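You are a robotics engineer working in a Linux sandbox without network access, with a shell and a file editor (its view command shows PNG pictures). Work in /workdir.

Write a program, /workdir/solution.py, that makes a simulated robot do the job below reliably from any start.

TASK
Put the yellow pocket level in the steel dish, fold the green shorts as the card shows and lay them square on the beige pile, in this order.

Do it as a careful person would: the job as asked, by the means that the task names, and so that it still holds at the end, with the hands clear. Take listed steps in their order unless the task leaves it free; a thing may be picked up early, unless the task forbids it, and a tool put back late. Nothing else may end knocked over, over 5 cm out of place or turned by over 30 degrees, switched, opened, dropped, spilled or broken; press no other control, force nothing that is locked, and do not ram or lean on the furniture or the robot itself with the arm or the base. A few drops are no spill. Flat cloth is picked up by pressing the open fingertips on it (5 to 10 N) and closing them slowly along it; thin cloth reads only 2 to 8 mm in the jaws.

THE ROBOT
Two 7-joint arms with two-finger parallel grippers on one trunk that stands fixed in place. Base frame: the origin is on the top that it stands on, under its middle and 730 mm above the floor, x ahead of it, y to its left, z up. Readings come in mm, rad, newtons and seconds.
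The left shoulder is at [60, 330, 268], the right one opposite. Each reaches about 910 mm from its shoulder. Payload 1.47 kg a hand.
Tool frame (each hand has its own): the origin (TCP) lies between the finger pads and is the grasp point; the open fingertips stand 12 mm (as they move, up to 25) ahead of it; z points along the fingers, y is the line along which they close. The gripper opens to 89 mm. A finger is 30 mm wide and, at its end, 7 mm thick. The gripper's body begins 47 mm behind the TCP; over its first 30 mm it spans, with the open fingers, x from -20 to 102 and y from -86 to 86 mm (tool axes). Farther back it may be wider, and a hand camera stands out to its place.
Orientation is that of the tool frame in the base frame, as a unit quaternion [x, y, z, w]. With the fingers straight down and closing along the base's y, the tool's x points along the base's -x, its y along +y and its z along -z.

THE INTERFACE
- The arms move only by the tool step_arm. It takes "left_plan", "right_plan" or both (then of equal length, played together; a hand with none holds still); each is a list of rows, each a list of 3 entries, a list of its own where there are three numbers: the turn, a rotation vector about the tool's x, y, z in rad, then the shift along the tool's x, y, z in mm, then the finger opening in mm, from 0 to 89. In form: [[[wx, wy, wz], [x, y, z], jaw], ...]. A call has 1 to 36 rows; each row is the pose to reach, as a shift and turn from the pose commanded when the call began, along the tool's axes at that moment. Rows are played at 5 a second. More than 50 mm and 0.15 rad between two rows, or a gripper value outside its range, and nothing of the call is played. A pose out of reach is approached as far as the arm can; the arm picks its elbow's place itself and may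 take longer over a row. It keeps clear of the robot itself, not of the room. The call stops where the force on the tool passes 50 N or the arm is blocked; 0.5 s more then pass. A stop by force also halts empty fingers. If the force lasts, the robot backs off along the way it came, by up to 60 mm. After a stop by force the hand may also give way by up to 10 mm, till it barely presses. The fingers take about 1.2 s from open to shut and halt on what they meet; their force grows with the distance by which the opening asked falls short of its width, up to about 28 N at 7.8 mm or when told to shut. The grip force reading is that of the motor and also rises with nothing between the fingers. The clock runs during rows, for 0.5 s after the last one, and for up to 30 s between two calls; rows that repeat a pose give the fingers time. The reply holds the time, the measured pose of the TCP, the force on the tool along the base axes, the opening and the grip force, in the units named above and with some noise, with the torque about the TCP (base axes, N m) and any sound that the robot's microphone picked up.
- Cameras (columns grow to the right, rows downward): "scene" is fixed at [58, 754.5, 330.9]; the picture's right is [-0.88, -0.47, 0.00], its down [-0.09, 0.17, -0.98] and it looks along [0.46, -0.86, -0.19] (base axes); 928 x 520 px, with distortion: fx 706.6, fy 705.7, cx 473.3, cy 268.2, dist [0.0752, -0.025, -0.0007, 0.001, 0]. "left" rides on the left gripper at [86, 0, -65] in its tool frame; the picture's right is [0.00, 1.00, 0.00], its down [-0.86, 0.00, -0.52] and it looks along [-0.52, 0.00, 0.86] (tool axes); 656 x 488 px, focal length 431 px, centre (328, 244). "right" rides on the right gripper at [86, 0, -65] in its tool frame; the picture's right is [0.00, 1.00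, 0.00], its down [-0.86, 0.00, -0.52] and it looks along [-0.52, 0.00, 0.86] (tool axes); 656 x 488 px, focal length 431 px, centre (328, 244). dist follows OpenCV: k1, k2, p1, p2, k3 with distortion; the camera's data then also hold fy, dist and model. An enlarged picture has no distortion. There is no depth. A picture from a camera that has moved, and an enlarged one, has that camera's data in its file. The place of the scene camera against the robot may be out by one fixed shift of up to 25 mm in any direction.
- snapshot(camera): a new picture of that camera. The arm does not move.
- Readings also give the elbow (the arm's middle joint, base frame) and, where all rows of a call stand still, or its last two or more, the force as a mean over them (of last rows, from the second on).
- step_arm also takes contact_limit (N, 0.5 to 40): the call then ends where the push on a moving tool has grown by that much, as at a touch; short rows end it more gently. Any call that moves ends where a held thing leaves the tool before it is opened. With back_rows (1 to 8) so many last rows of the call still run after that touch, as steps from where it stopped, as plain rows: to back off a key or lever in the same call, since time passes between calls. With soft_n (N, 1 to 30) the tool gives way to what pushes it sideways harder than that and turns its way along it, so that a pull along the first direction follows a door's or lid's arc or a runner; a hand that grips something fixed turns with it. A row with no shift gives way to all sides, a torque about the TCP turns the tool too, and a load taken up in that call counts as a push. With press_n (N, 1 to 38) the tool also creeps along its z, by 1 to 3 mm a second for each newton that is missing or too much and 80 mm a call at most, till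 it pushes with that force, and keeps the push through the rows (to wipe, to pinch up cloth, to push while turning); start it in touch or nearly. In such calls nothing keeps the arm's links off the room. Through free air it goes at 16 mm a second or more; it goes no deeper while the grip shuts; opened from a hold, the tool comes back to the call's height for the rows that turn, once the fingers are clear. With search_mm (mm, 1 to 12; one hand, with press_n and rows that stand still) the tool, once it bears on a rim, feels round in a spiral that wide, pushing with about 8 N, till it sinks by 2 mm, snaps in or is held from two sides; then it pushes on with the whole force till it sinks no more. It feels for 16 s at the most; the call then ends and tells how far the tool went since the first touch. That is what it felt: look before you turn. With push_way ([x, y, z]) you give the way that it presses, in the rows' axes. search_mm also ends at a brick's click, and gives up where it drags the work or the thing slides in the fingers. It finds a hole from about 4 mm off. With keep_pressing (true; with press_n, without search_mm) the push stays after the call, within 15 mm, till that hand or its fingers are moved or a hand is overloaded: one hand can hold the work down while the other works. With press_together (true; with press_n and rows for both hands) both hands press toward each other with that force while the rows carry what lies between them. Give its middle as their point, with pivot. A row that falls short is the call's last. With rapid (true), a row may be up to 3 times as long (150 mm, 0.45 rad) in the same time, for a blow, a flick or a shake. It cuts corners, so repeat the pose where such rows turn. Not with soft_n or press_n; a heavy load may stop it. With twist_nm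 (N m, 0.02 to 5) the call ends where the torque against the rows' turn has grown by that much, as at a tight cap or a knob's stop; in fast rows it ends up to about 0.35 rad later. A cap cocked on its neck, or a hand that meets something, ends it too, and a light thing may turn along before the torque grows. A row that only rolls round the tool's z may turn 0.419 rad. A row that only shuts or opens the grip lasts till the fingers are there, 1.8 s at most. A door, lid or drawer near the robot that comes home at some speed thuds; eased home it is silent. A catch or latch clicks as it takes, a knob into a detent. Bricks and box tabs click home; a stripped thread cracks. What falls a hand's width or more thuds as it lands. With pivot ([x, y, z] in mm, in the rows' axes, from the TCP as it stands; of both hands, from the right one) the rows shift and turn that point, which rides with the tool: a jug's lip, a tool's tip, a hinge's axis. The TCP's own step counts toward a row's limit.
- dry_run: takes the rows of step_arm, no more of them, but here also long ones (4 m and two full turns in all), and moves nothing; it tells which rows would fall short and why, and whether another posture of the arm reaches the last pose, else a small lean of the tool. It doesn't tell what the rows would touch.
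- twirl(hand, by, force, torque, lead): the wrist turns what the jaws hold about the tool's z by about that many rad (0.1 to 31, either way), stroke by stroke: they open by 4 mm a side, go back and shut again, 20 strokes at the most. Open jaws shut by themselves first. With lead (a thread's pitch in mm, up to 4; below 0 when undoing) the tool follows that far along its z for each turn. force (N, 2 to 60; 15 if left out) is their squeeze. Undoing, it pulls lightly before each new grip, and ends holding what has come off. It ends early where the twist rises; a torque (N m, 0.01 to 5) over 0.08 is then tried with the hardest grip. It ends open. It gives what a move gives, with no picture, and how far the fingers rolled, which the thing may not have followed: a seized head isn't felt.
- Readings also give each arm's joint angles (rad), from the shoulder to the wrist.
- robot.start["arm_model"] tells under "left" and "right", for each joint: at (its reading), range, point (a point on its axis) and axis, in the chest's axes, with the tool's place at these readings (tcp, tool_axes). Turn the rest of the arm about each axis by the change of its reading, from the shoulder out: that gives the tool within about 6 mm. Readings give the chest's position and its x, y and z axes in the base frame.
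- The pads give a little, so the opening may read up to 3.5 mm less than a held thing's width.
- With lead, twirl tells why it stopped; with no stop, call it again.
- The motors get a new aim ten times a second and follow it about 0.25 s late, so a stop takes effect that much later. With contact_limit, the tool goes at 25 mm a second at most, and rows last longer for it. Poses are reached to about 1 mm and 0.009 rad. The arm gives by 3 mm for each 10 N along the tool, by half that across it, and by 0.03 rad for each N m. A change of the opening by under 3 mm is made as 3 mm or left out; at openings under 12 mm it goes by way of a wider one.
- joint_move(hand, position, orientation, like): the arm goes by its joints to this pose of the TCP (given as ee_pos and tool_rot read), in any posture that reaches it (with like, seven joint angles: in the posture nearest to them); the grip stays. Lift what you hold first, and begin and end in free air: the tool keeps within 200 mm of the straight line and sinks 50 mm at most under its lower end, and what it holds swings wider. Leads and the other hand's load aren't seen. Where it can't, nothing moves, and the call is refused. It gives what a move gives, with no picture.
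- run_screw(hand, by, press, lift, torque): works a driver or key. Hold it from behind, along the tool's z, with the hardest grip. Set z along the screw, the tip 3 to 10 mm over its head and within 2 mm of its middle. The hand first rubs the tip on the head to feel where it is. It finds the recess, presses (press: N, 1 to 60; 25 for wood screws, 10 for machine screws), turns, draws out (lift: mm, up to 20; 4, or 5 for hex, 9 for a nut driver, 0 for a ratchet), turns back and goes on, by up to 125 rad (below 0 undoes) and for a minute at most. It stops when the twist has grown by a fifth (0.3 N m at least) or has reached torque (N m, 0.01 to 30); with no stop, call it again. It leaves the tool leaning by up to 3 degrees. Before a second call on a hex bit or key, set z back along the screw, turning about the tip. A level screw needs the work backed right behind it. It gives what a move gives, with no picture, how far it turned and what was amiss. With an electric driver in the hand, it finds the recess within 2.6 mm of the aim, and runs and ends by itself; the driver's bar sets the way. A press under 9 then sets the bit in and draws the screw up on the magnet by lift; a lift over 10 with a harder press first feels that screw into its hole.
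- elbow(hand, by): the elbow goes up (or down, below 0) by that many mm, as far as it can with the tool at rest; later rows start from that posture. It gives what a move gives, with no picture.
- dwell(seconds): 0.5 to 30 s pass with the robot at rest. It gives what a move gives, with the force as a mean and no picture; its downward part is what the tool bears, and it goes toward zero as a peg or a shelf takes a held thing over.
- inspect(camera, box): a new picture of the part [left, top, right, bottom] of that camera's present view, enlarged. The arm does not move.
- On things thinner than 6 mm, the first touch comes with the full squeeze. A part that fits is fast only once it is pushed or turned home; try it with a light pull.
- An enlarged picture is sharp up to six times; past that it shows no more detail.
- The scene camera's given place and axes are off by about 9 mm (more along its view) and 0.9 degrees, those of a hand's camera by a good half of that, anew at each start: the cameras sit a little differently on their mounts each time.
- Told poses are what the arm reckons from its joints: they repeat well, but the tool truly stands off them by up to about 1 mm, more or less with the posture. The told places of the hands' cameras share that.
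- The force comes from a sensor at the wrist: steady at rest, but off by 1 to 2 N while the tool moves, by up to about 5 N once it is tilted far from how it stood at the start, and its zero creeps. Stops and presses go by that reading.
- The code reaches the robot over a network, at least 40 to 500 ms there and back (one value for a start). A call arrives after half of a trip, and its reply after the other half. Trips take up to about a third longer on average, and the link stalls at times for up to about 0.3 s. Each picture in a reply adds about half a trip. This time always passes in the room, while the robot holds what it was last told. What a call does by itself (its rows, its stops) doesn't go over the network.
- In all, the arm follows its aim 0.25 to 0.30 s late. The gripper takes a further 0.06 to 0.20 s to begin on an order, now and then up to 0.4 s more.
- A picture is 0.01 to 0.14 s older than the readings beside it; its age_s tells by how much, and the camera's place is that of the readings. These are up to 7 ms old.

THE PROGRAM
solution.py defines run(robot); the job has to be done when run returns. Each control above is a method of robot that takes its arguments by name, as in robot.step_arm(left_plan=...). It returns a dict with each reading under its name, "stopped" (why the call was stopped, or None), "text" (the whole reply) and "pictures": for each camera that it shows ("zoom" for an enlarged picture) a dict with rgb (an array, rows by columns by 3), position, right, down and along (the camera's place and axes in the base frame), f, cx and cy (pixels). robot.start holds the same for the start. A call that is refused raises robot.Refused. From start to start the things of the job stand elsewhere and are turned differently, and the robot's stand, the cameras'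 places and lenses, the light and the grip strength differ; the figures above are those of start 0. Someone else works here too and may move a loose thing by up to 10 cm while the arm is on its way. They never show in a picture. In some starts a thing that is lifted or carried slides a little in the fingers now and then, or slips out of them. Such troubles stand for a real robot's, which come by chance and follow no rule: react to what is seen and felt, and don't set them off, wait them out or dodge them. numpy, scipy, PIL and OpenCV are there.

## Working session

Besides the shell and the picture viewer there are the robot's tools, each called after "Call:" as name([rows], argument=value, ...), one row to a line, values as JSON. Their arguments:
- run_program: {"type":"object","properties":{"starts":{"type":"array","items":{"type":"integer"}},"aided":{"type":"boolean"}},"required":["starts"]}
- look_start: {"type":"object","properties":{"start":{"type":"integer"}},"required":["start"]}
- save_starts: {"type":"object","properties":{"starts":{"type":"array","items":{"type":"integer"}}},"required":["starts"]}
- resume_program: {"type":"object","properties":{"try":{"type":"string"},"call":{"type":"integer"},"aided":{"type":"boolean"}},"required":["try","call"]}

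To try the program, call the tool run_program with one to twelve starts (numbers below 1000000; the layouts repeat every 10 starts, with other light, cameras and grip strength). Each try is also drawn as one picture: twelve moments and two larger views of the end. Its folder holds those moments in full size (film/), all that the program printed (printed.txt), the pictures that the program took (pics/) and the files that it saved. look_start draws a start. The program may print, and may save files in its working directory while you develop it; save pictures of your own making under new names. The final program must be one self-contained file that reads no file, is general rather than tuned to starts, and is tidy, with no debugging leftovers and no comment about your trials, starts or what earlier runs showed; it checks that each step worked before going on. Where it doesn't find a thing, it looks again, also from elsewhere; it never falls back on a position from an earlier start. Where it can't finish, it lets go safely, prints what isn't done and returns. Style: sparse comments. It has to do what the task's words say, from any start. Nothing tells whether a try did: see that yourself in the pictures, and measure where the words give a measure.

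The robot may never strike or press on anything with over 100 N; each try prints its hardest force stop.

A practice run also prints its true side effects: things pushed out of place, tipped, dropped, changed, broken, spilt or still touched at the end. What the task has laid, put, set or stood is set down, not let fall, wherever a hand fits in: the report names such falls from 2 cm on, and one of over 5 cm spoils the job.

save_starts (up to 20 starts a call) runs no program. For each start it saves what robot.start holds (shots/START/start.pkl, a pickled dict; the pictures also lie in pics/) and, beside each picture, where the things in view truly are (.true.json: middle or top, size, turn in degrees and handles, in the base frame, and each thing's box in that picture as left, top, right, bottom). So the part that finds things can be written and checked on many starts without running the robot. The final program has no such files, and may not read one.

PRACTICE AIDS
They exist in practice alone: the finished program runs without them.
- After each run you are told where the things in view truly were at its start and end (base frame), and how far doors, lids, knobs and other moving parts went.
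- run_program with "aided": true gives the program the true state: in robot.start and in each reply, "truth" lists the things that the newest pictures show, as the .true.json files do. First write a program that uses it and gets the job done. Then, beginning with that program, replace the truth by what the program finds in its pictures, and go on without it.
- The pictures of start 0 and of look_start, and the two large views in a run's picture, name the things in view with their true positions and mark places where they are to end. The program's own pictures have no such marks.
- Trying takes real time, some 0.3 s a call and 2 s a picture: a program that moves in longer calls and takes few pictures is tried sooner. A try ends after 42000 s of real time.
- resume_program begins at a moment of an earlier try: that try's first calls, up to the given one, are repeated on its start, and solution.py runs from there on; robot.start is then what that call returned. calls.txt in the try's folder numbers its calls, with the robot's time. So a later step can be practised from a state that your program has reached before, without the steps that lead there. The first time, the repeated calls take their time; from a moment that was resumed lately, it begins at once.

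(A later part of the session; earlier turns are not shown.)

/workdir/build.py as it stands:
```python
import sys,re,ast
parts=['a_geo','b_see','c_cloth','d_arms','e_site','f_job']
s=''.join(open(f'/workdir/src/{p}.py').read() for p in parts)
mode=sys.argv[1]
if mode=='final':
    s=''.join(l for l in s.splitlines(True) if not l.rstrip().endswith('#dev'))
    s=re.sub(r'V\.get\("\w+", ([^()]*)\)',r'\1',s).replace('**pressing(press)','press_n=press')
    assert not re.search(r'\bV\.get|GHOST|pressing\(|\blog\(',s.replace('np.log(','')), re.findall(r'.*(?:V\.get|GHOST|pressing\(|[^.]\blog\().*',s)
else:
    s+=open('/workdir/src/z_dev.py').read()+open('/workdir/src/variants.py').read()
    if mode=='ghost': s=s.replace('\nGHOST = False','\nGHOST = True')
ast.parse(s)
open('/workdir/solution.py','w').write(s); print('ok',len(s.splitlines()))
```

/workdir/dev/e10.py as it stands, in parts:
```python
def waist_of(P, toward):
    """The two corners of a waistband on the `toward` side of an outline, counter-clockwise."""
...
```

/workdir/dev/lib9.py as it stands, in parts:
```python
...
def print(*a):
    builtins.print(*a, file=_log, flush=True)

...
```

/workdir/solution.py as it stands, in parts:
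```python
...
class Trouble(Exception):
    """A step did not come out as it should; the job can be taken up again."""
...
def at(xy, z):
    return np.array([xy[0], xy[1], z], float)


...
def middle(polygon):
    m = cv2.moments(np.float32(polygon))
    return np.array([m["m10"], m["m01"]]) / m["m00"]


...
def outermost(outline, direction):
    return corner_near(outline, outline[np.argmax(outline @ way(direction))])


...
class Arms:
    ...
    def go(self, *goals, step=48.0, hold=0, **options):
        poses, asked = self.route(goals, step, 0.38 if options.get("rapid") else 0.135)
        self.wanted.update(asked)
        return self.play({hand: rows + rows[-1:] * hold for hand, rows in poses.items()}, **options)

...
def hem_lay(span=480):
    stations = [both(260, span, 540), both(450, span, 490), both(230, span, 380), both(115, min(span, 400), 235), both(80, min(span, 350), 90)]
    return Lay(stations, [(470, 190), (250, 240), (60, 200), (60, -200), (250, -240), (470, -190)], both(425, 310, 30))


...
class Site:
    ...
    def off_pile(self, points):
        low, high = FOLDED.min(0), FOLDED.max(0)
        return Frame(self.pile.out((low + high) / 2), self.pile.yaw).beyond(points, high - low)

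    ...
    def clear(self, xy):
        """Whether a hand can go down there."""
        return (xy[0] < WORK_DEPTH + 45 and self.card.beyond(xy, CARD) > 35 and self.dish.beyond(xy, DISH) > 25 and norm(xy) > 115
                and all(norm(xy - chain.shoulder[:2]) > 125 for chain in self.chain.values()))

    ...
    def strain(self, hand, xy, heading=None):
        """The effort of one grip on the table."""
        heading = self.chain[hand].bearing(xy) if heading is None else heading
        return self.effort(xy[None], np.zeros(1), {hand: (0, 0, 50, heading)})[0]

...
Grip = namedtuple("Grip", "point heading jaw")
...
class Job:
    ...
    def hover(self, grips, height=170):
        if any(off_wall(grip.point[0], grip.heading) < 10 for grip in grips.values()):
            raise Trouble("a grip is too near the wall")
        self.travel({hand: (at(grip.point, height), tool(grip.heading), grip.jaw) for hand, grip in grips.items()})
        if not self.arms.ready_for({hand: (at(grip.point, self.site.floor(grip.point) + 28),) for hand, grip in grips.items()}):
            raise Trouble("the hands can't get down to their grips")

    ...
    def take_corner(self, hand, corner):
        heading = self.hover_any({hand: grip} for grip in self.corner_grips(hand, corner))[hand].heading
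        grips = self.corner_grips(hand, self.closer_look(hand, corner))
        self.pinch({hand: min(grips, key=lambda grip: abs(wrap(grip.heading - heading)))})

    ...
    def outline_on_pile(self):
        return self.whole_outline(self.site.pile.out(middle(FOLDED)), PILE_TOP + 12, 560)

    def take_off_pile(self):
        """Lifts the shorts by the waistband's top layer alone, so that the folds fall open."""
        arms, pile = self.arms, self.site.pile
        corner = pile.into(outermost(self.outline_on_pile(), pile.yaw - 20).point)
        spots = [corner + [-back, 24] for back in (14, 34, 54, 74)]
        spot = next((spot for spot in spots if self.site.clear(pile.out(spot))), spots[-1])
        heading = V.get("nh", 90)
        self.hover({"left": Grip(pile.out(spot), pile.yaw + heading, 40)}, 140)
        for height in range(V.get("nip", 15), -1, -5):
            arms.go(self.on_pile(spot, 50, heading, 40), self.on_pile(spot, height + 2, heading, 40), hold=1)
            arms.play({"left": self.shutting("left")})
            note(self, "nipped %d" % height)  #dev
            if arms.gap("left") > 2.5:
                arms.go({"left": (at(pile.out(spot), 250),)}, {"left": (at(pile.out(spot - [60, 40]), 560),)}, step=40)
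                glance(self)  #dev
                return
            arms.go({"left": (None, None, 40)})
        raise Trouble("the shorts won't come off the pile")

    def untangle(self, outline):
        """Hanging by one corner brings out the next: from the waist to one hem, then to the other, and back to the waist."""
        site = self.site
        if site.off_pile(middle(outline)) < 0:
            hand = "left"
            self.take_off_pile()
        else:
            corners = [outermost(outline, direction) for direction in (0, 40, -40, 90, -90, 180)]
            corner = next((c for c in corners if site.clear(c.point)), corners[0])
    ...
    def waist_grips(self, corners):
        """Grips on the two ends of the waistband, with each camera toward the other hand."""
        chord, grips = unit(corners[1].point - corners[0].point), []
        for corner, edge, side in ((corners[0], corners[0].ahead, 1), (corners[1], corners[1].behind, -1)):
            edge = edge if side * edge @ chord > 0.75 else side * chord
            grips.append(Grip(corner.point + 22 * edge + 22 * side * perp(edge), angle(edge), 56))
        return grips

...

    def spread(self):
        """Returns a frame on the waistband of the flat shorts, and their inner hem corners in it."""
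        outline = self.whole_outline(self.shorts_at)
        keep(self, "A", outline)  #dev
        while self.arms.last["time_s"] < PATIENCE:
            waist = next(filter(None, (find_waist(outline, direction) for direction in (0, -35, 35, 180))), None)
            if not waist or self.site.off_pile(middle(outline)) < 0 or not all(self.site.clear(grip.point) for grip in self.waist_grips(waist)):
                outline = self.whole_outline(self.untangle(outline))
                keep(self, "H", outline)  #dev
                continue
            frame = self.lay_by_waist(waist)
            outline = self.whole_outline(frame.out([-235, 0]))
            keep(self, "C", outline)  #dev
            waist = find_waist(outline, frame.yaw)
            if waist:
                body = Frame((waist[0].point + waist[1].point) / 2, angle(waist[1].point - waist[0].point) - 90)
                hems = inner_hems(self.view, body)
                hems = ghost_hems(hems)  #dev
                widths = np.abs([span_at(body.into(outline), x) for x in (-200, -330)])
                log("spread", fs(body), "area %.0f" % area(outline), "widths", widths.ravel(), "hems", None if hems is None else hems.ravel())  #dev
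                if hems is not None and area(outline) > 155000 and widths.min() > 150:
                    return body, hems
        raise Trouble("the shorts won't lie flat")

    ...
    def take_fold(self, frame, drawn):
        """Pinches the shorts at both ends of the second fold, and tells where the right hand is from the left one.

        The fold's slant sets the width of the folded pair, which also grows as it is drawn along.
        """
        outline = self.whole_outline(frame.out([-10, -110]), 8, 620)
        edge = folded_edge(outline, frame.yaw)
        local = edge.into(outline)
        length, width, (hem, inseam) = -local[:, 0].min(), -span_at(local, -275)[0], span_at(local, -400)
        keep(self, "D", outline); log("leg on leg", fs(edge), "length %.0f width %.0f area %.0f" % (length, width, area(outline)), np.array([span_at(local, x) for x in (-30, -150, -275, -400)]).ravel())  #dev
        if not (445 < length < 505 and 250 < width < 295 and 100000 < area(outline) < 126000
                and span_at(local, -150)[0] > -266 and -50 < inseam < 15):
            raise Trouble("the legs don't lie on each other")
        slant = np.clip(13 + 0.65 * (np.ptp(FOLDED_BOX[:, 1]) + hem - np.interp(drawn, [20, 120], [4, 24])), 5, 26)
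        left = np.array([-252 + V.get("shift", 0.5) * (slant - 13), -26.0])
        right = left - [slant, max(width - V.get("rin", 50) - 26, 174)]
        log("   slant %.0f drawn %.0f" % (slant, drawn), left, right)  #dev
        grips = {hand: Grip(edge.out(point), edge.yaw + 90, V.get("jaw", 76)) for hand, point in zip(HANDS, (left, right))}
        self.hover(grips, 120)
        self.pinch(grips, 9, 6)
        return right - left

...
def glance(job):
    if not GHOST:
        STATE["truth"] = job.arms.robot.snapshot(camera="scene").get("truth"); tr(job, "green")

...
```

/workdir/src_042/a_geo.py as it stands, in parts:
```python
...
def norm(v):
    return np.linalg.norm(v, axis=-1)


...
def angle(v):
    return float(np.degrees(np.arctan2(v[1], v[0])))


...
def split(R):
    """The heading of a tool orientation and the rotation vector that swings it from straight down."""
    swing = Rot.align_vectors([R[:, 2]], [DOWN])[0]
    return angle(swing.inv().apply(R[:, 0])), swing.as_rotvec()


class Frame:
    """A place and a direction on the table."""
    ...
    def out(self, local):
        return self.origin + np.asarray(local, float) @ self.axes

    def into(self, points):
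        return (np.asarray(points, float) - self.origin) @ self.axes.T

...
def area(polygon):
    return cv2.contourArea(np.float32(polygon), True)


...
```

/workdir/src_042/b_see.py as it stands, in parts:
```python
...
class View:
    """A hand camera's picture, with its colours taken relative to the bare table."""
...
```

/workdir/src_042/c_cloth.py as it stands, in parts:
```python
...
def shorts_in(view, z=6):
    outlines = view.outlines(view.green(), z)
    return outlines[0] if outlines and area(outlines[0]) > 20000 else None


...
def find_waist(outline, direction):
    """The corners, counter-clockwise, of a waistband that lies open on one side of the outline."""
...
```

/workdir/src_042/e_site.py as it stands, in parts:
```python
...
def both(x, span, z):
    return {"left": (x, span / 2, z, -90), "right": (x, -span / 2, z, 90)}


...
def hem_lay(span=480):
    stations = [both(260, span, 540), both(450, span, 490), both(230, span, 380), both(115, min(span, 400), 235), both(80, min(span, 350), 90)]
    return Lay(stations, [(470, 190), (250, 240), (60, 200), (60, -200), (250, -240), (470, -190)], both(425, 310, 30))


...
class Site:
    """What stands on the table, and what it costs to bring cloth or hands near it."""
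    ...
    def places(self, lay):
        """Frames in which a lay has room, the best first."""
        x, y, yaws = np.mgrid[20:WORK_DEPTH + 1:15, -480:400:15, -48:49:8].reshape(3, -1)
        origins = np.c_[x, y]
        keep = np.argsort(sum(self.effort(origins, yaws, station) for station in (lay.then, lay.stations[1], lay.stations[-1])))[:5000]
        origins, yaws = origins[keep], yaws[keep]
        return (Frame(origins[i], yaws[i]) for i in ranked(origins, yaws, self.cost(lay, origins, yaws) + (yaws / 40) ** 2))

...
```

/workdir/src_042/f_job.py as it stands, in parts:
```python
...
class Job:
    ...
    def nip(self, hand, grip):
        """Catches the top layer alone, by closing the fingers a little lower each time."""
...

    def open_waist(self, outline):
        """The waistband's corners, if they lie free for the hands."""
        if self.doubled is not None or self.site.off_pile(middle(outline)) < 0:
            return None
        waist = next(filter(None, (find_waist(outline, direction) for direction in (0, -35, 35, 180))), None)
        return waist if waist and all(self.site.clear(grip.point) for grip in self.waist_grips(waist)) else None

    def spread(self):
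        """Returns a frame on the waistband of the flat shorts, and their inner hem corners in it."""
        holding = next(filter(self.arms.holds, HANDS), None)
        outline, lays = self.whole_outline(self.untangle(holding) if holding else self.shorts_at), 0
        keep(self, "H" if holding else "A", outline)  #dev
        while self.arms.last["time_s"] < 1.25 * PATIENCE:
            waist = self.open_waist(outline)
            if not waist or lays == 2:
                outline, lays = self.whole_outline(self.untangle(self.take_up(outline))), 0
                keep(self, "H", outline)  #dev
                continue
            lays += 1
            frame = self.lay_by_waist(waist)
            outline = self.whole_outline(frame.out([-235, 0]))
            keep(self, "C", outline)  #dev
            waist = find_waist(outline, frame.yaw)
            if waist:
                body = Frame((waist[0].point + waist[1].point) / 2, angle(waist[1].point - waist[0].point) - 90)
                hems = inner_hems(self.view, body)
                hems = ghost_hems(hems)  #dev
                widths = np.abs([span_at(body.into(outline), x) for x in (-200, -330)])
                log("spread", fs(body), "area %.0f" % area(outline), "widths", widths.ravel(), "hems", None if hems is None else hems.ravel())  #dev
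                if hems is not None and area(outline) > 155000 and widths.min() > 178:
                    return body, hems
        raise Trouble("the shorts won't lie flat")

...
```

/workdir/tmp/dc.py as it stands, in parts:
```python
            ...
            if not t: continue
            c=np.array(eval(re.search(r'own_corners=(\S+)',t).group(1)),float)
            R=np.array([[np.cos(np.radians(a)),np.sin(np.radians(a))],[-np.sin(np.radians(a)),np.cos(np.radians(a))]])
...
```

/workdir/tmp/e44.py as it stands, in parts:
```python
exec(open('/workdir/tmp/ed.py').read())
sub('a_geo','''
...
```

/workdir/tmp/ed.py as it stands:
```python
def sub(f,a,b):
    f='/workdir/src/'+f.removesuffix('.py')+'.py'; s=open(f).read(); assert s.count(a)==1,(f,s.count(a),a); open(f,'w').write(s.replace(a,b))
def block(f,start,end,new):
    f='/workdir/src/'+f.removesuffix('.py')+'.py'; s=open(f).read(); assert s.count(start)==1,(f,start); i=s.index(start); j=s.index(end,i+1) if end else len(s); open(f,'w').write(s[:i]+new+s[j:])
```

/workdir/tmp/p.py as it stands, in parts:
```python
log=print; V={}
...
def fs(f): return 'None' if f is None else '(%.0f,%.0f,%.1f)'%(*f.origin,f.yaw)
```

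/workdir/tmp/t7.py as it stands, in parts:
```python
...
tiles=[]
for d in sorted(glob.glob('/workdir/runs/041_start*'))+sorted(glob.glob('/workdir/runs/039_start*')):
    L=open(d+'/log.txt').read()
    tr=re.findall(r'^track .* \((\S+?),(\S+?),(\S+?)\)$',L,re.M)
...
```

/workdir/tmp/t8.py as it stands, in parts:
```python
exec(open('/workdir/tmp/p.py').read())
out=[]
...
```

View /workdir/tmp/a.png

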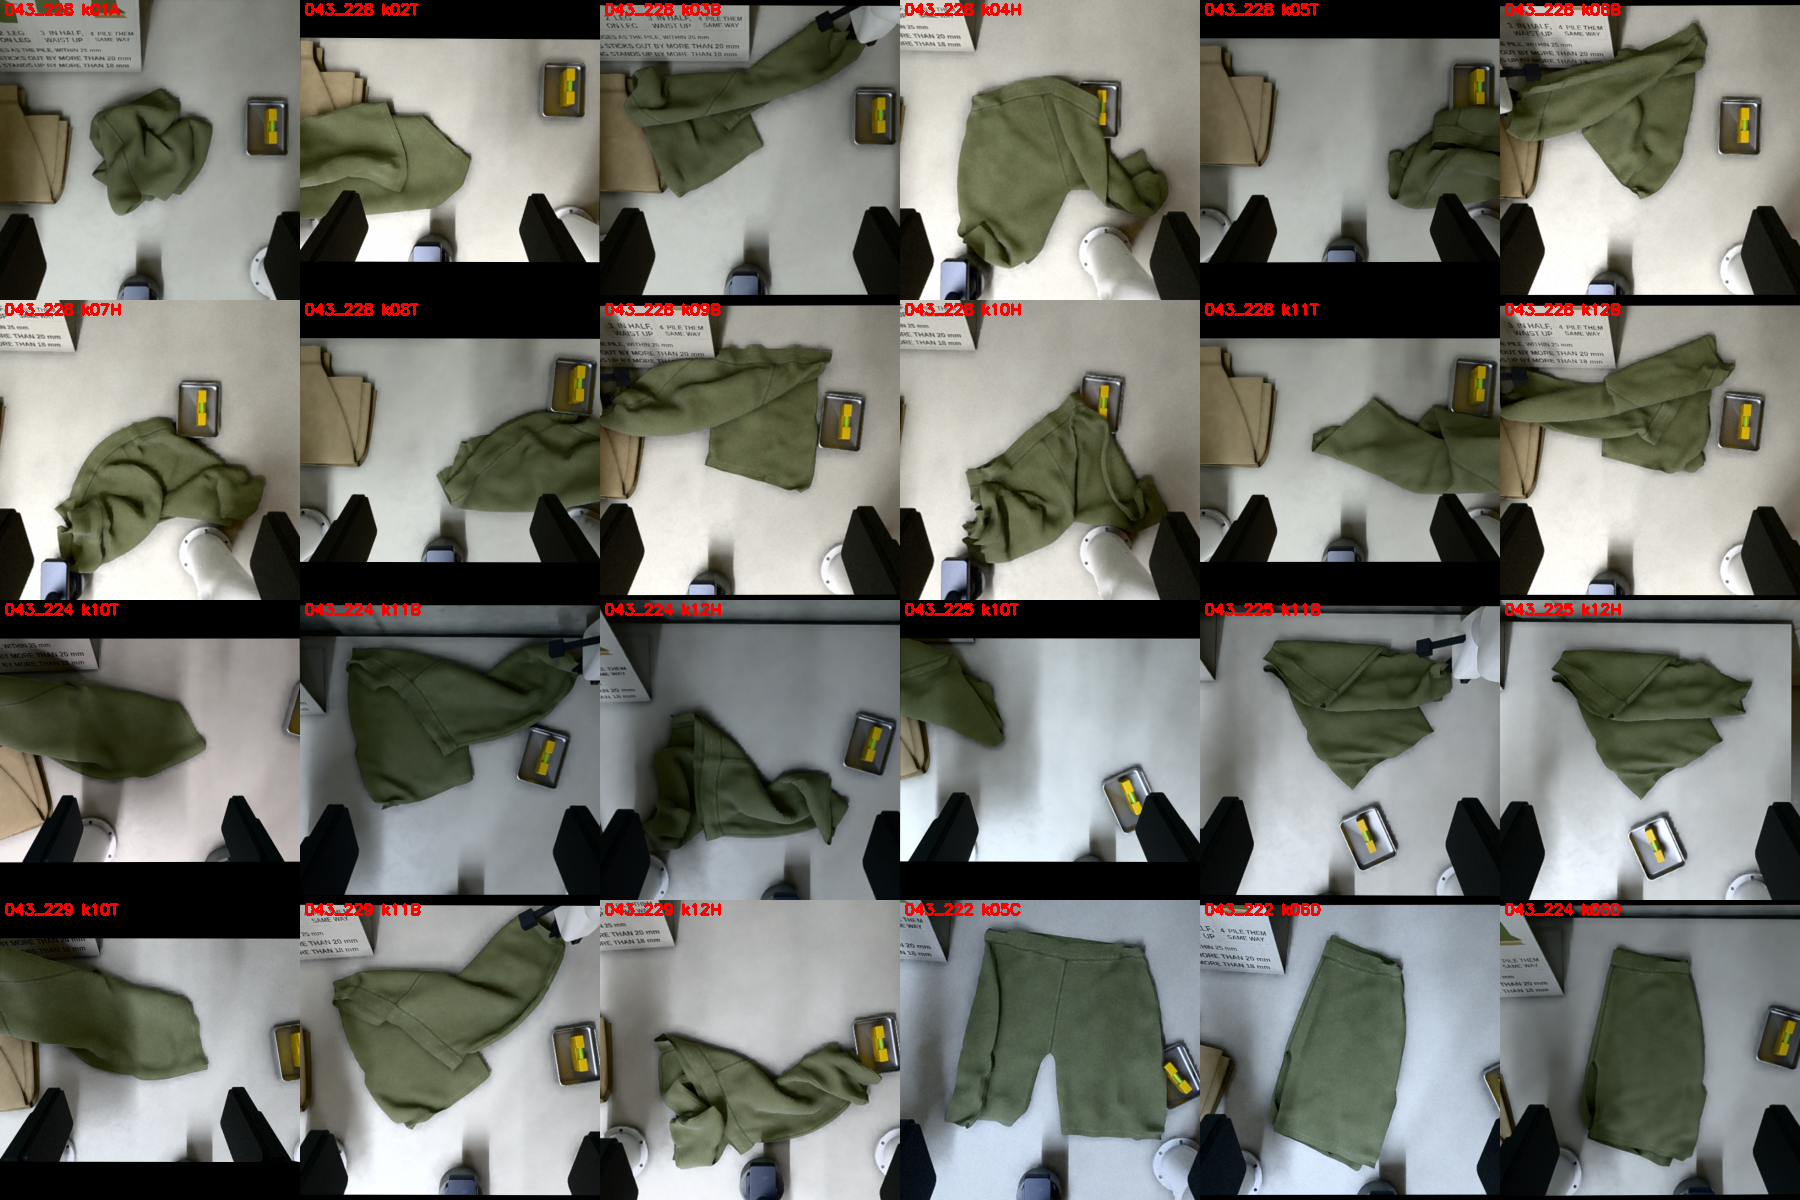

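```bash
cd /workdir; cat > tmp/t11.py <<'E'
exec(open('/workdir/tmp/p.py').read())
import re
for d in sorted(glob.glob('/workdir/runs/039_start*')+glob.glob('/workdir/runs/04[13]_start*')):
    L=open(d+'/log.txt').read().split('\n'); last=None
    for i,l in enumerate(L):
        if 'carried' in l: last=l
        m=re.match(r'== k(\d\d)H',l)
        if m and last:
            P=re.findall(r'\| [lr] (\[.*?\]) g',last)
            if len(P)<2: continue
            a,b=[np.array(eval(p),float) for p in P]
            if abs(a[2]-90)>6: continue
            f=Frame((a+b)/2,angle((a-b)[:2])-90); f=Frame(f.out([-80,0]),f.yaw)
            C=np.array(eval(re.search(r'own_corners=(\S+)',L[i+1]).group(1)),float)
            w=f.into(C[2:,:2]); w=w[np.argsort(-w[:,1])]
            nxt=next((x[6] for x in L[i+1:] if x.startswith('== k')),'-')
            im=cv2.imread(d+'/k%sH.png'%m.group(1)); n=im.shape[0]
            v=View(dict(rgb=im[:,:,::-1],right=[0,-1,0],down=[-1,0,0],along=[0,0,-1],position=np.array([0,0,1100.]),f=1000,cx=n/2,cy=n/2))
            o=shorts_in(v,0); fw=next(filter(None,(find_waist(o,q) for q in (0,-35,35,180))),None)
            print(d[-12:].replace('_start',' '),m.group(1),fs(f),w.round().ravel().astype(int),'ch %.0f'%norm(w[0]-w[1]),'a %.0f'%(area(o)/1000),'found' if fw else 'NO',nxt)
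E
python3 tmp/t11.py; grep -B9 "== k04H" runs/043_start228/log.txt | cut -c1-150; grep "^survey" runs/043_start228/log.txt
```

```text
039 180 04 (109,-295,-0.3) [ 315  160  395 -132] ch 303 a 137 found C
039 180 14 (109,-298,-1.0) [ 75 224 246 162] ch 182 a 123 NO -
039 181 04 (107,106,-8.1) [ 302  222  393 -121] ch 354 a 144 found C
039 181 14 (105,106,-8.0) [  72  -77   42 -234] ch 159 a 142 NO -
039 182 06 (106,32,-7.9) [ 408  157  400 -175] ch 332 a 164 found C
039 183 04 (92,135,-15.8) [ 288  238  371 -105] ch 352 a 134 found C
039 184 04 (110,106,-8.1) [ 271  231  374 -112] ch 358 a 129 found C
039 184 08 (108,103,-7.0) [ 425  155  411 -204] ch 360 a 166 found C
039 185 04 (107,44,-8.1) [ 342  164  395 -178] ch 346 a 151 found C
039 186 04 (136,33,0.0) [ 263  213  366 -123] ch 351 a 125 found C
039 187 04 (136,61,0.0) [242 203 393 -99] ch 338 a 136 found C
039 188 06 (92,-238,15.7) [ 142   63   87 -201] ch 269 a 67 NO T
039 189 04 (78,-44,16.6) [245 225 359 -91] ch 336 a 132 found T
039 194 04 (139,77,-0.2) [267 244 363 -99] ch 356 a 126 found C
039 196 04 (138,30,0.3) [ 306  205  373 -142] ch 354 a 141 found C
041 200 04 (108,-298,0.0) [234 220 330 -84] ch 319 a 119 NO C
041 202 04 (106,15,-7.9) [ 356  181  406 -164] ch 349 a 149 found C
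041 202 11 (108,15,-8.1) [ 318  178  218 -143] ch 335 a 107 found -
041 203 04 (136,46,0.5) [ 421  166  420 -187] ch 353 a 169 found C
041 203 12 (138,44,0.0) [ 328  191  207 -117] ch 331 a 105 NO -
041 204 04 (139,76,-0.2) [ 277  218  356 -110] ch 337 a 135 found C
041 205 04 (108,45,-8.0) [243 242 373 -89] ch 355 a 119 found C
041 205 11 (107,44,-7.2) [ 343  172  317 -169] ch 342 a 120 found -
041 206 04 (137,31,0.6) [ 287  218  392 -119] ch 353 a 139 found C
041 206 12 (139,29,-0.2) [ 385  186  404 -178] ch 364 a 149 found -
041 207 04 (139,77,-0.5) [ 394  144  389 -168] ch 312 a 159 found C
041 207 13 (137,76,0.5) [  45 -162   93 -188] ch 54 a 129 NO -
041 208 04 (20,16,-8.1) [ 310  175  388 -145] ch 330 a 137 found C
041 209 04 (78,-46,15.7) [ 284  196  387 -131] ch 343 a 138 found C
041 209 12 (78,-46,15.3) [ 340  198  369 -159] ch 358 a 139 found -
041 214 04 (108,108,-8.2) [ 257  121  342 -110] ch 246 a 116 found C
041 214 13 (107,102,-7.9) [106 225  60  60] ch 171 a 94 NO -
041 216 09 (139,31,0.5) [ 422  163  392 -173] ch 337 a 156 found C
041 216 15 (140,29,0.5) [ 417  167  369 -166] ch 337 a 147 found -
043 220 04 (94,-295,-0.6) [ 304  188  379 -121] ch 317 a 130 found C
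043 220 12 (94,-301,0.2) [ 408  186  388 -171] ch 358 a 156 found -
043 221 04 (138,-44,-0.8) [ 329  198  388 -118] ch 322 a 162 found C
043 221 12 (138,-45,-0.2) [ 391  163  397 -153] ch 316 a 152 found -
043 222 04 (106,16,-8.0) [ 386  156  388 -162] ch 319 a 154 found C
043 223 04 (137,44,0.3) [ 299  205  391 -130] ch 348 a 144 found C
043 223 12 (138,44,-0.3) [ 338  207  352 -133] ch 341 a 147 found -
043 224 04 (139,74,0.0) [ 393  160  401 -172] ch 332 a 156 found C
043 224 12 (137,75,0.6) [318 184  29 101] ch 301 a 92 NO -
043 225 04 (136,-28,-0.3) [ 276  223  380 -115] ch 353 a 129 found C
043 226 04 (138,30,0.0) [ 358  173  401 -174] ch 350 a 143 found C
043 226 12 (137,28,0.6) [ 345  201  352 -155] ch 356 a 131 found -
043 227 04 (138,90,-0.5) [ 294  236  407 -102] ch 357 a 144 found C
043 227 12 (137,88,1.0) [ 348  178  270 -154] ch 341 a 124 found -
043 228 04 (78,-258,16.3) [ 407  139  304 -138] ch 296 a 136 found T
043 228 07 (79,-254,15.5) [172 217 256 -38] ch 268 a 100 NO T
043 228 10 (76,-253,15.7) [232 171 340 -90] ch 283 a 107 found T
043 229 04 (77,-44,15.6) [ 257  231  373 -102] ch 353 a 132 found C
043 229 12 (79,-46,15.9) [318 214  14  98] ch 325 a 100 NO -
043 232 04 (138,-28,-0.5) [ 312  192  367 -132] ch 328 a 145 found C
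043 232 12 (136,-30,0.5) [ 354  212  366 -153] ch 365 a 146 found -
043 233 04 (137,60,0.8) [ 389  176  403 -169] ch 345 a 153 found C
043 233 12 (137,59,0.3) [ 382  222  401 -136] ch 359 a 157 found -
   touch t=125.7 real=2390 | l [238, 144, 44] g53.9 F[-0.1, -0.5, 0.2] | r [581, -238, 74] g4.0 F[-0.1, -0.4, -0.1]
   touch t=126.9 real=2436 | l [239, 144, 36] g53.9 F[-0.2, -0.3, 0.9] | r [581, -238, 74] g4.0 F[-0.1, -0.3, -0.2]
   pinched t=132.4 real=2665 | l [240, 143, 28] g2.9 F[-0.4, -0.2, 8.4] | r [581, -238, 74] g4.0 F[-0.1, -0.2, 0.0]
   place [  80. -255.] 16 cost 6.9
   carried t=136.6 real=2816 | l [266, 50, 537] g2.9 F[0.4, -0.7, -1.0] | r [395, -414, 540] g4.0 F[-0.3, 0.4, -1.3]
      T green work s centre=[339,-183,307] own_corners=[[401,-429,519],[240,54,512],[306,-48,77],[434,-294,191]] top_z=542 lies_open=0.17
   carried t=138.9 real=2885 | l [446, 100, 488] g2.9 F[0.1, -0.8, -0.7] | r [579, -363, 490] g4.0 F[-0.1, 0.4, -1.3]
   carried t=143.1 real=3002 | l [105, -65, 91] g2.9 F[0.1, 0.1, 0.4] | r [205, -406, 91] g4.0 F[0.1, -0.4, 0.1]
   q ('r', [62, -43, 1, 101, -28, 105, 51])
== k04H t=152.4 real=3088 area 135758
survey (608,193,0.0) (400,-316,0.0) (231,464,0.8) (150,-171,42.2) [347.3 -31.1]
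```

```bash
cd /workdir; ls runs/043_start228 | tr '\n' ' '; sed -n '60,66p' runs/043_start228/calls.txt | cut -c1-260; ls runs/043_start228/pics | sed -n '20,26p' | tr '\n' ' '; cat > tmp/t12.py <<'E'
exec(open('/workdir/tmp/plan.py').read().split('rows=[]')[0])
sites=list(sites.values()) if isinstance(sites,dict) else list(sites)
sites.append([((608,193),0.),((400,-316),0.),((231,464),0.8)])
for k,s in enumerate(sites):
    site=Site(chain,*[Frame(*f) for f in s]); print('L',k,end=' ')
    for then in (both(425,310,30),both(390,310,30),{"left":(370,180,30,-90),"right":(375,-140,30,90)}):
        out=[]; log=lambda *a: out.extend(a)
        g=site.places(hem_lay()._replace(then=then)); next(g); print(*out[1:],end=' | ')
    print()
E
python3 tmp/t12.py
```

```text
calls.txt film film.png k01A.png k02T.png k03B.png k04H.png k05T.png k06B.png k07H.png k08T.png k09B.png k10H.png k11T.png k12B.png log.txt pics printed.txt solution.py 60 100.7 s step_arm
61 101.0 s dry_run
62 105.0 s step_arm
63 105.1 s snapshot
64 106.6 s step_arm
65 110.7 s step_arm
66 112.6 s step_arm
023_right.png 025_right.json 025_right.png 028_right.json 028_right.png 033_right.json 033_right.png L 0 [  95. -300.] 0 cost 1.2 | [  80. -285.] 16 cost 0.9 | [  80. -285.] 16 cost 0.9 | 
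L 1 [110. 105.] -8 cost 1.1 | [110. 105.] -8 cost 1.1 | [110.  90.] -8 cost 1.2 | 
L 2 [110.  15.] -8 cost 0.2 | [110.  15.] -8 cost 0.2 | [80. 60.] -16 cost 0.4 | 
L 3 [140.  45.] 0 cost 1.0 | [140.  45.] 0 cost 1.0 | [125.  45.] 0 cost 1.2 | 
L 4 [140.  90.] 0 cost 0.8 | [140.  90.] 0 cost 0.8 | [140.  75.] 0 cost 1.3 | 
L 5 [ 80. -60.] 16 cost 3.1 | [ 80. -60.] 16 cost 3.1 | [ 80. -60.] 16 cost 3.1 | 
L 6 [140.  30.] 0 cost 0.1 | [140.  30.] 0 cost 0.1 | [140.  30.] 0 cost 0.1 | 
L 7 [140.  60.] 0 cost 0.5 | [140.  60.] 0 cost 0.5 | [125.  45.] 0 cost 0.9 | 
L 8 [20. 15.] -8 cost 3.9 | [35. 15.] -8 cost 3.3 | [35. 15.] -8 cost 4.8 | 
L 9 [ 80. -45.] 16 cost 0.5 | [ 80. -45.] 16 cost 0.5 | [ 80. -45.] 16 cost 0.5 | 
L 10 [  80. -255.] 16 cost 6.1 | [20. 15.] -8 cost 4.3 | [20. 15.] -8 cost 7.3 | 
```

```bash
cd /workdir; sed -i 's/for then in (.*/for then in (both(410,310,30),both(400,310,30)):/' tmp/t12.py; python3 tmp/t12.py | sed -n '1p;9p;11p'; cat > tmp/e45.py <<'E'
exec(open('/workdir/tmp/ed.py').read())
sub('e_site','both(425, 310, 30)','both(400, 310, 30)')
sub('f_job','np.interp(drawn, [20, 120], [4, 24])','np.interp(drawn, [20, 140], [4, 30])')
block('f_job','''        corner = pile.into(outermost(self.outline_on_pile()''','''    def untangle(self''','''        x, y = pile.into(outermost(self.outline_on_pile(), pile.yaw - 20).point)
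        spots = [pile.out([min(x - 14, 256) - back, y + 24]) for back in range(0, 81, 20)]
        for spot in [spot for spot in spots if self.site.clear(spot)][:2] or spots[-1:]:
            grip = Grip(spot, pile.yaw + 90, 40)
            self.hover({"left": grip}, 140)
            if self.nip("left", grip):
                self.arms.go({"left": (at(spot, 250),)}, {"left": (at(spot - [60, 40] @ pile.axes, 560),)}, step=40)
                glance(self)  #dev
                return
        raise Trouble("the shorts won't come off the pile")

    def take_up(self, outline):
        """Takes the shorts by a corner, and tells with which hand."""
        site = self.site
        if site.off_pile(middle(outline)) < 0:
            self.take_off_pile()
            return "left"
        corners = [outermost(outline, (self.doubled or 0) + direction) for direction in (0, 40, -40, -90, 90, 180)]
        corner = min([*self.waist_of(outline), *corners], key=lambda c: (not site.clear(c.point), site.off_pile(c.point) < 0))
        hand = "right" if site.strain("right", corner.point) < 12 else "left"
        self.take_corner(hand, corner, self.doubled is not None)
        return hand

''')
block('f_job','    def open_waist(self','    def spread(self','''    def waist_of(self, outline):
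        """The two corners of the waistband, or none if it doesn't lie open."""
        if self.doubled is not None or self.site.off_pile(middle(outline)) < 0:
            return ()
        return next(filter(None, (find_waist(outline, direction) for direction in (0, -35, 35, 180))), ())

''')
sub('f_job','''            waist = self.open_waist(outline)
            if not waist or lays == 2:
''','''            waist = self.waist_of(outline)
            if not waist or lays == 2 or not all(self.site.clear(grip.point) for grip in self.waist_grips(waist)):
''')
E
python3 tmp/e45.py; timeout 500 python3 dev/mock.py 039_start181; tail -2 /tmp/mock/log.txt; python3 build.py final; python3 -m pyflakes solution.py 2>&1 | head; sed -n '/^# The job/,$p' solution.py | sed -n '150,420p'
```

```text
L 0 [  80. -285.] 16 cost 0.9 | [  80. -285.] 16 cost 0.9 | 
L 8 [35. 15.] -8 cost 3.3 | [35. 15.] -8 cost 3.3 | 
L 10 [20. 15.] -8 cost 4.3 | [20. 15.] -8 cost 4.3 | 
ok 1631
Setback with the shorts: once more
end enough
107 281.59999999999997
== k12H t=280.8 real=8 area 183549
END enough
ok 1464
python3.13: No module named pyflakes
            arms.go({hand: (None, None, 0)}, hold=1)
        if 12 < arms.gap(hand) < 38 and arms.holds(hand):
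            arms.go(lift, across, step=30, hold=1)
            if arms.gap(hand) > 12:
                arms.lower(hand, down[hand][0][2], 4)
            if arms.gap(hand) > 12 and arms.pos(hand)[2] > z + 13 + slack:
                arms.go(across, lift, step=30, hold=1)
                arms.lower(hand, z, 4)
            self.level = Frame(arms.pos(hand), 0)
        arms.go({hand: (None, None, max(arms.gap(hand), 18) + 14)}, {hand: (arms.pos(hand) + [0, 0, 60],)})

    def put_level(self):
        for slack in (0, 0, 5, 10, 10, 10):
            if self.level_is_in():
                return
            self.move_level(slack)
        if not self.level_is_in():
            raise Trouble("the level won't go into the dish")

    # Handling cloth

    def hover(self, grips, height=170):
        if any(off_wall(grip.point[0], grip.heading) < 10 for grip in grips.values()):
            raise Trouble("a grip is too near the wall")
        self.travel({hand: (at(grip.point, height), tool(grip.heading), grip.jaw) for hand, grip in grips.items()})
        if not self.arms.ready_for({hand: (at(grip.point, self.site.floor(grip.point) + 28),) for hand, grip in grips.items()}):
            raise Trouble("the hands can't get down to their grips")

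    def hover_any(self, choices, height=170):
        """Goes to the first of several sets of grips that the hands can get to."""
        for grips in choices:
            with suppress(Trouble):
                self.hover(grips, height)
                return grips
        raise Trouble("the hands can't get to their grips")

    def touch(self, grips, press, thick=0):
        """Sets the fingertips down on cloth."""
        arms = self.arms
        low = {hand: (at(g.point, self.site.floor(g.point) + fingertips(g.jaw) + 11 + thick), tool(g.heading), g.jaw) for hand, g in grips.items()}
        arms.go({hand: (p + [0, 0, 48], R, jaw) for hand, (p, R, jaw) in low.items()}, low)
        self.bear(list(grips), press)

    def bear(self, hands, press, share=0.6):
        arms = self.arms
        for _ in range(3):
            arms.play({hand: [(*arms.told[hand], arms.jaw[hand])] * 3 for hand in hands}, press_n=press)
            if all(arms.force(hand)[2] > share * press for hand in hands):
                break

    def shutting(self, hand):
        """Rows that close the fingers slowly."""
        (p, R), jaws = self.arms.told[hand], [*np.linspace(self.arms.jaw[hand], 14, 8)[1:], 0, 0, 0]
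        return [(p + 0.6 * (k % 2 == 0) * R[:, 0], R, jaw) for k, jaw in enumerate(jaws)]

    def pinch(self, grips, press=8, thick=0):
        arms = self.arms
        for _ in range(2):
            self.touch(grips, press, thick)
            rows = {hand: self.shutting(hand) for hand in grips}
            arms.play(rows, press_n=press)
            grips = {hand: grip for hand, grip in grips.items() if not arms.holds(hand)}
            if not grips:
                return
            arms.go({hand: (arms.pos(hand) + [0, 0, 45],) for hand in grips})
            grips = {hand: grip._replace(jaw=min(grip.jaw + 14, OPEN)) for hand, grip in grips.items()}
            press += 2
        raise Trouble("the fingers caught no cloth")

    def tips_at(self, hand, grip, z):
        """The goal that puts the fingertips at a height over a spot."""
        R = self.arms.chain[hand].leaning(at(grip.point, z + fingertips(grip.jaw)), tool(grip.heading))
        return {hand: (at(grip.point, z) - fingertips(grip.jaw) * R[:, 2], R, grip.jaw)}

    def nip(self, hand, grip):
        """Catches the top layer alone, by closing the fingers a little lower each time."""
        arms, floor = self.arms, self.site.floor(grip.point)
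        for height in (17, 13, 9, 5, 2):
            arms.go(self.tips_at(hand, grip, floor + 50), self.tips_at(hand, grip, floor + height), hold=1)
            arms.play({hand: self.shutting(hand)})
            if arms.holds(hand) and arms.gap(hand) > 2.5:
                return True
            arms.go({hand: (None, None, grip.jaw)})
        return False

    def handiest(self, grip):
        """A grip for either hand and either way round, the easiest first."""
        choices = []
        for hand in HANDS:
            chain = self.arms.chain[hand]
            for spin in (chain.spin(grip.point, grip.heading + flip) for flip in (0, 180)):
                heading = chain.bearing(grip.point) + spin
                choices.append((self.site.strain(hand, grip.point, heading) + abs(spin) / 200, {hand: grip._replace(heading=heading)}))
        return [grips for _, grips in sorted(choices, key=lambda choice: choice[0])]

    def stroke(self, grip, shift, press, by=0.0, thick=0):
        """Slides cloth along under the fingertips."""
        arms = self.arms
        (hand, grip), = self.hover_any(self.handiest(grip), 120).items()
        self.touch({hand: grip}, press, thick)
        arms.go({hand: (arms.pos(hand) + at(shift, 0), tool(grip.heading + by))}, step=12, hold=1, press_n=press)
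        arms.go({hand: (arms.pos(hand) + [0, 0, 45],)})

    def goals(self, frame, stations):
        arms = self.arms

        def pose(x, y, z, heading):
            xy = frame.out([x, y])
            return at(xy, max(z, self.site.floor(xy) + 34)), tool(frame.yaw + heading)

        goals = [{hand: pose(*entry) for hand, entry in station.items()} for station in stations]
        if any(arms.pos(hand)[2] < 100 < goal[0][2] for hand, goal in goals[0].items()):
            goals.insert(0, {hand: (at(arms.pos(hand), max(arms.pos(hand)[2], 115)),) for hand in goals[0]})
        return goals

    def room_for(self, lay, frames=None):
        """The best frame in which the arms can carry out a lay."""
        tried = []
        for frame in frames or self.site.places(lay):
            if self.arms.reaches(*self.goals(frame, lay.stations)):
                return frame
            tried.append(frame)
        return tried[0]

    def carry(self, frame, stations, step=44):
        arms, goals = self.arms, self.goals(frame, stations)
        reached = arms.go(*goals, step=step, hold=1)
        if not all(arms.holds(hand) for hand in stations[0]):
            raise Trouble("the cloth slipped out of the fingers")
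        if not reached and any(norm(arms.pos(hand) - goal[0]) > 40 for hand, goal in goals[-1].items()):
            raise Trouble("the hands were held up")

    def spacing(self):
        return norm(self.arms.pos("left") - self.arms.pos("right"))

    def hang_and_lay(self, make_lay, span, most, step):
        """Lifts the cloth with both hands, draws them apart till it is taut, and lays it down."""
        frame = self.room_for(make_lay(most))
        self.carry(frame, make_lay(span).stations[:1])
        self.arms.take_stock(HANDS)
        while span < most:
            tension = (self.arms.force("right") - self.arms.force("left")) @ unit(self.arms.pos("left") - self.arms.pos("right")) / 2
            if tension > 1.1:
                break
            span = min(span + step, most)
            self.carry(frame, make_lay(span).stations[:1])
        self.carry(frame, make_lay(span).stations[1:2], 36)
        self.carry(frame, make_lay(span).stations[2:], 40)
        return frame

    def release(self, hands, jaw=44, back=60):
        arms = self.arms
        arms.go({hand: (None, None, jaw) for hand in hands}, {hand: (arms.pos(hand) - back * arms.told[hand][1][:, 2],) for hand in hands}, step=30)

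    def let_go(self):
        """Sets down whatever the hands hold, over free table, and lifts them."""
        arms = self.arms
        holding = [hand for hand in HANDS if arms.holds(hand)]
        if holding and self.site and any(arms.pos(hand)[2] > 120 for hand in holding):
            with suppress(Trouble):
                self.travel({})
                self.carry(self.room_for(loose_lay(holding)), loose_lay(holding).stations, 30)
        if holding:
            self.release(holding)
        arms.go({hand: (at(arms.pos(hand), max(arms.pos(hand)[2], SAFE)), None, OPEN) for hand in HANDS})

    def outline_below(self, xy, hand=None, height=680, z=6):
        outline = shorts_in(self.look_down(xy, hand, height), z)
        if outline is None:
            raise Trouble("the shorts are not where they should be")
        return outline

    def whole_outline(self, xy, z=6, height=680):
        """Looks at the shorts till all of them are in view."""
        for spot in (xy, *(xy for _, xy in SURVEY + SEARCH)):
            for _ in range(3):
                outline = shorts_in(self.look_down(np.clip(spot, [170, -600], [420, 700]), None, height), z)
                if outline is None:
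                    break
                self.shorts_at = spot = middle(outline)
                if self.view.shows(outline, z).mean() > 0.97:
                    break
            if outline is not None:
                return outline
        raise Trouble("the shorts are not to be seen")

    # Spreading

    def corner_grips(self, hand, corner):
        """Grips on a corner, the handiest first."""
        point, ahead, behind = corner
        if abs(ahead @ behind) < 0.6:
            grips = [Grip(point + 22 * edge + 18 * side * perp(edge), angle(edge), 54) for edge, side in ((ahead, 1), (behind, -1))]
        else:
            inward = unit(perp(ahead) - perp(behind) + ahead + behind)
            grips = [Grip(point + 27 * inward, angle(inward) + flip, 46) for flip in (0, 180)]
        return sorted(grips, key=lambda grip: abs(self.arms.chain[hand].spin(grip.point, grip.heading)))

    def closer_look(self, hand, corner):
        view = self.arms.look(hand)
        patches = [patch for patch in view.outlines(view.green(), self.site.floor(corner.point) + 5) if area(patch) > 2000]
        patches.sort(key=lambda patch: norm(patch - corner.point).min())
        seen = patches and (corner_near(patches[0], corner.point) or corner_near(patches[0], corner.point, 70))
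        if not seen and any(norm(corner.point - point) < 15 for point in self.missed):
            return corner
        if not seen:
            self.missed.append(corner.point)
            raise Trouble("the corner is no longer there")
        return seen

    def take_corner(self, hand, corner, top_only=False):
        heading = self.hover_any({hand: grip} for grip in self.corner_grips(hand, corner))[hand].heading
        grip = min(self.corner_grips(hand, self.closer_look(hand, corner)), key=lambda grip: abs(wrap(grip.heading - heading)))
        on_pile = self.site.off_pile(grip.point) < 0
        if (top_only or on_pile) and self.nip(hand, grip):
            return
        if on_pile:
            raise Trouble("the fingers caught no cloth")
        self.pinch({hand: grip})

    def outline_on_pile(self):
        outline = self.whole_outline(self.site.pile.out(middle(FOLDED)), PILE_TOP + 12, 560)
        return next(iter(self.view.outlines(self.view.clear_green(), PILE_TOP + 12)), outline)

    def take_off_pile(self):
        """Lifts the shorts by the waistband's top layer alone, so that the folds fall open."""
        pile = self.site.pile
        x, y = pile.into(outermost(self.outline_on_pile(), pile.yaw - 20).point)
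        spots = [pile.out([min(x - 14, 256) - back, y + 24]) for back in range(0, 81, 20)]
        for spot in [spot for spot in spots if self.site.clear(spot)][:2] or spots[-1:]:
            grip = Grip(spot, pile.yaw + 90, 40)
            self.hover({"left": grip}, 140)
            if self.nip("left", grip):
                self.arms.go({"left": (at(spot, 250),)}, {"left": (at(spot - [60, 40] @ pile.axes, 560),)}, step=40)
                return
        raise Trouble("the shorts won't come off the pile")

    def take_up(self, outline):
        """Takes the shorts by a corner, and tells with which hand."""
        site = self.site
        if site.off_pile(middle(outline)) < 0:
            self.take_off_pile()
            return "left"
        corners = [outermost(outline, (self.doubled or 0) + direction) for direction in (0, 40, -40, -90, 90, 180)]
        corner = min([*self.waist_of(outline), *corners], key=lambda c: (not site.clear(c.point), site.off_pile(c.point) < 0))
        hand = "right" if site.strain("right", corner.point) < 12 else "left"
        self.take_corner(hand, corner, self.doubled is not None)
        return hand

    def untangle(self, hand):
        """Hanging by one corner brings out the next: from the waist to one hem, then to the other, and back to the waist."""
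        self.doubled = None
        for _ in range(3):
            other, side = OTHER[hand], SIDE[hand]
            self.travel({})
            frame = self.room_for(trail_lay(hand))
            self.carry(frame, trail_lay(hand).stations)
            outline = self.outline_below(frame.out([0, -side * 70]), other, 480)
            self.take_corner(other, outermost(outline, frame.yaw - side * 90))
            frame = self.hang_and_lay(lambda span: diagonal_lay(hand, span), min(self.spacing(), 480), 480, 40)
            self.release([hand])
            outline = self.outline_below(frame.out([-190, side * 40]), hand, 620)
            if find_waist(outline, frame.yaw + 180):
                self.release([other])
                return middle(outline)
            corner = outermost(outline, frame.yaw + 180 - side * 30)
            x, y = frame.into(corner.point)
            if area(outline) < 97000 and self.site.clear(corner.point):
                # So small a patch means that both legs have come along together.
                self.release([other])
                self.take_corner(hand, corner, True)
```

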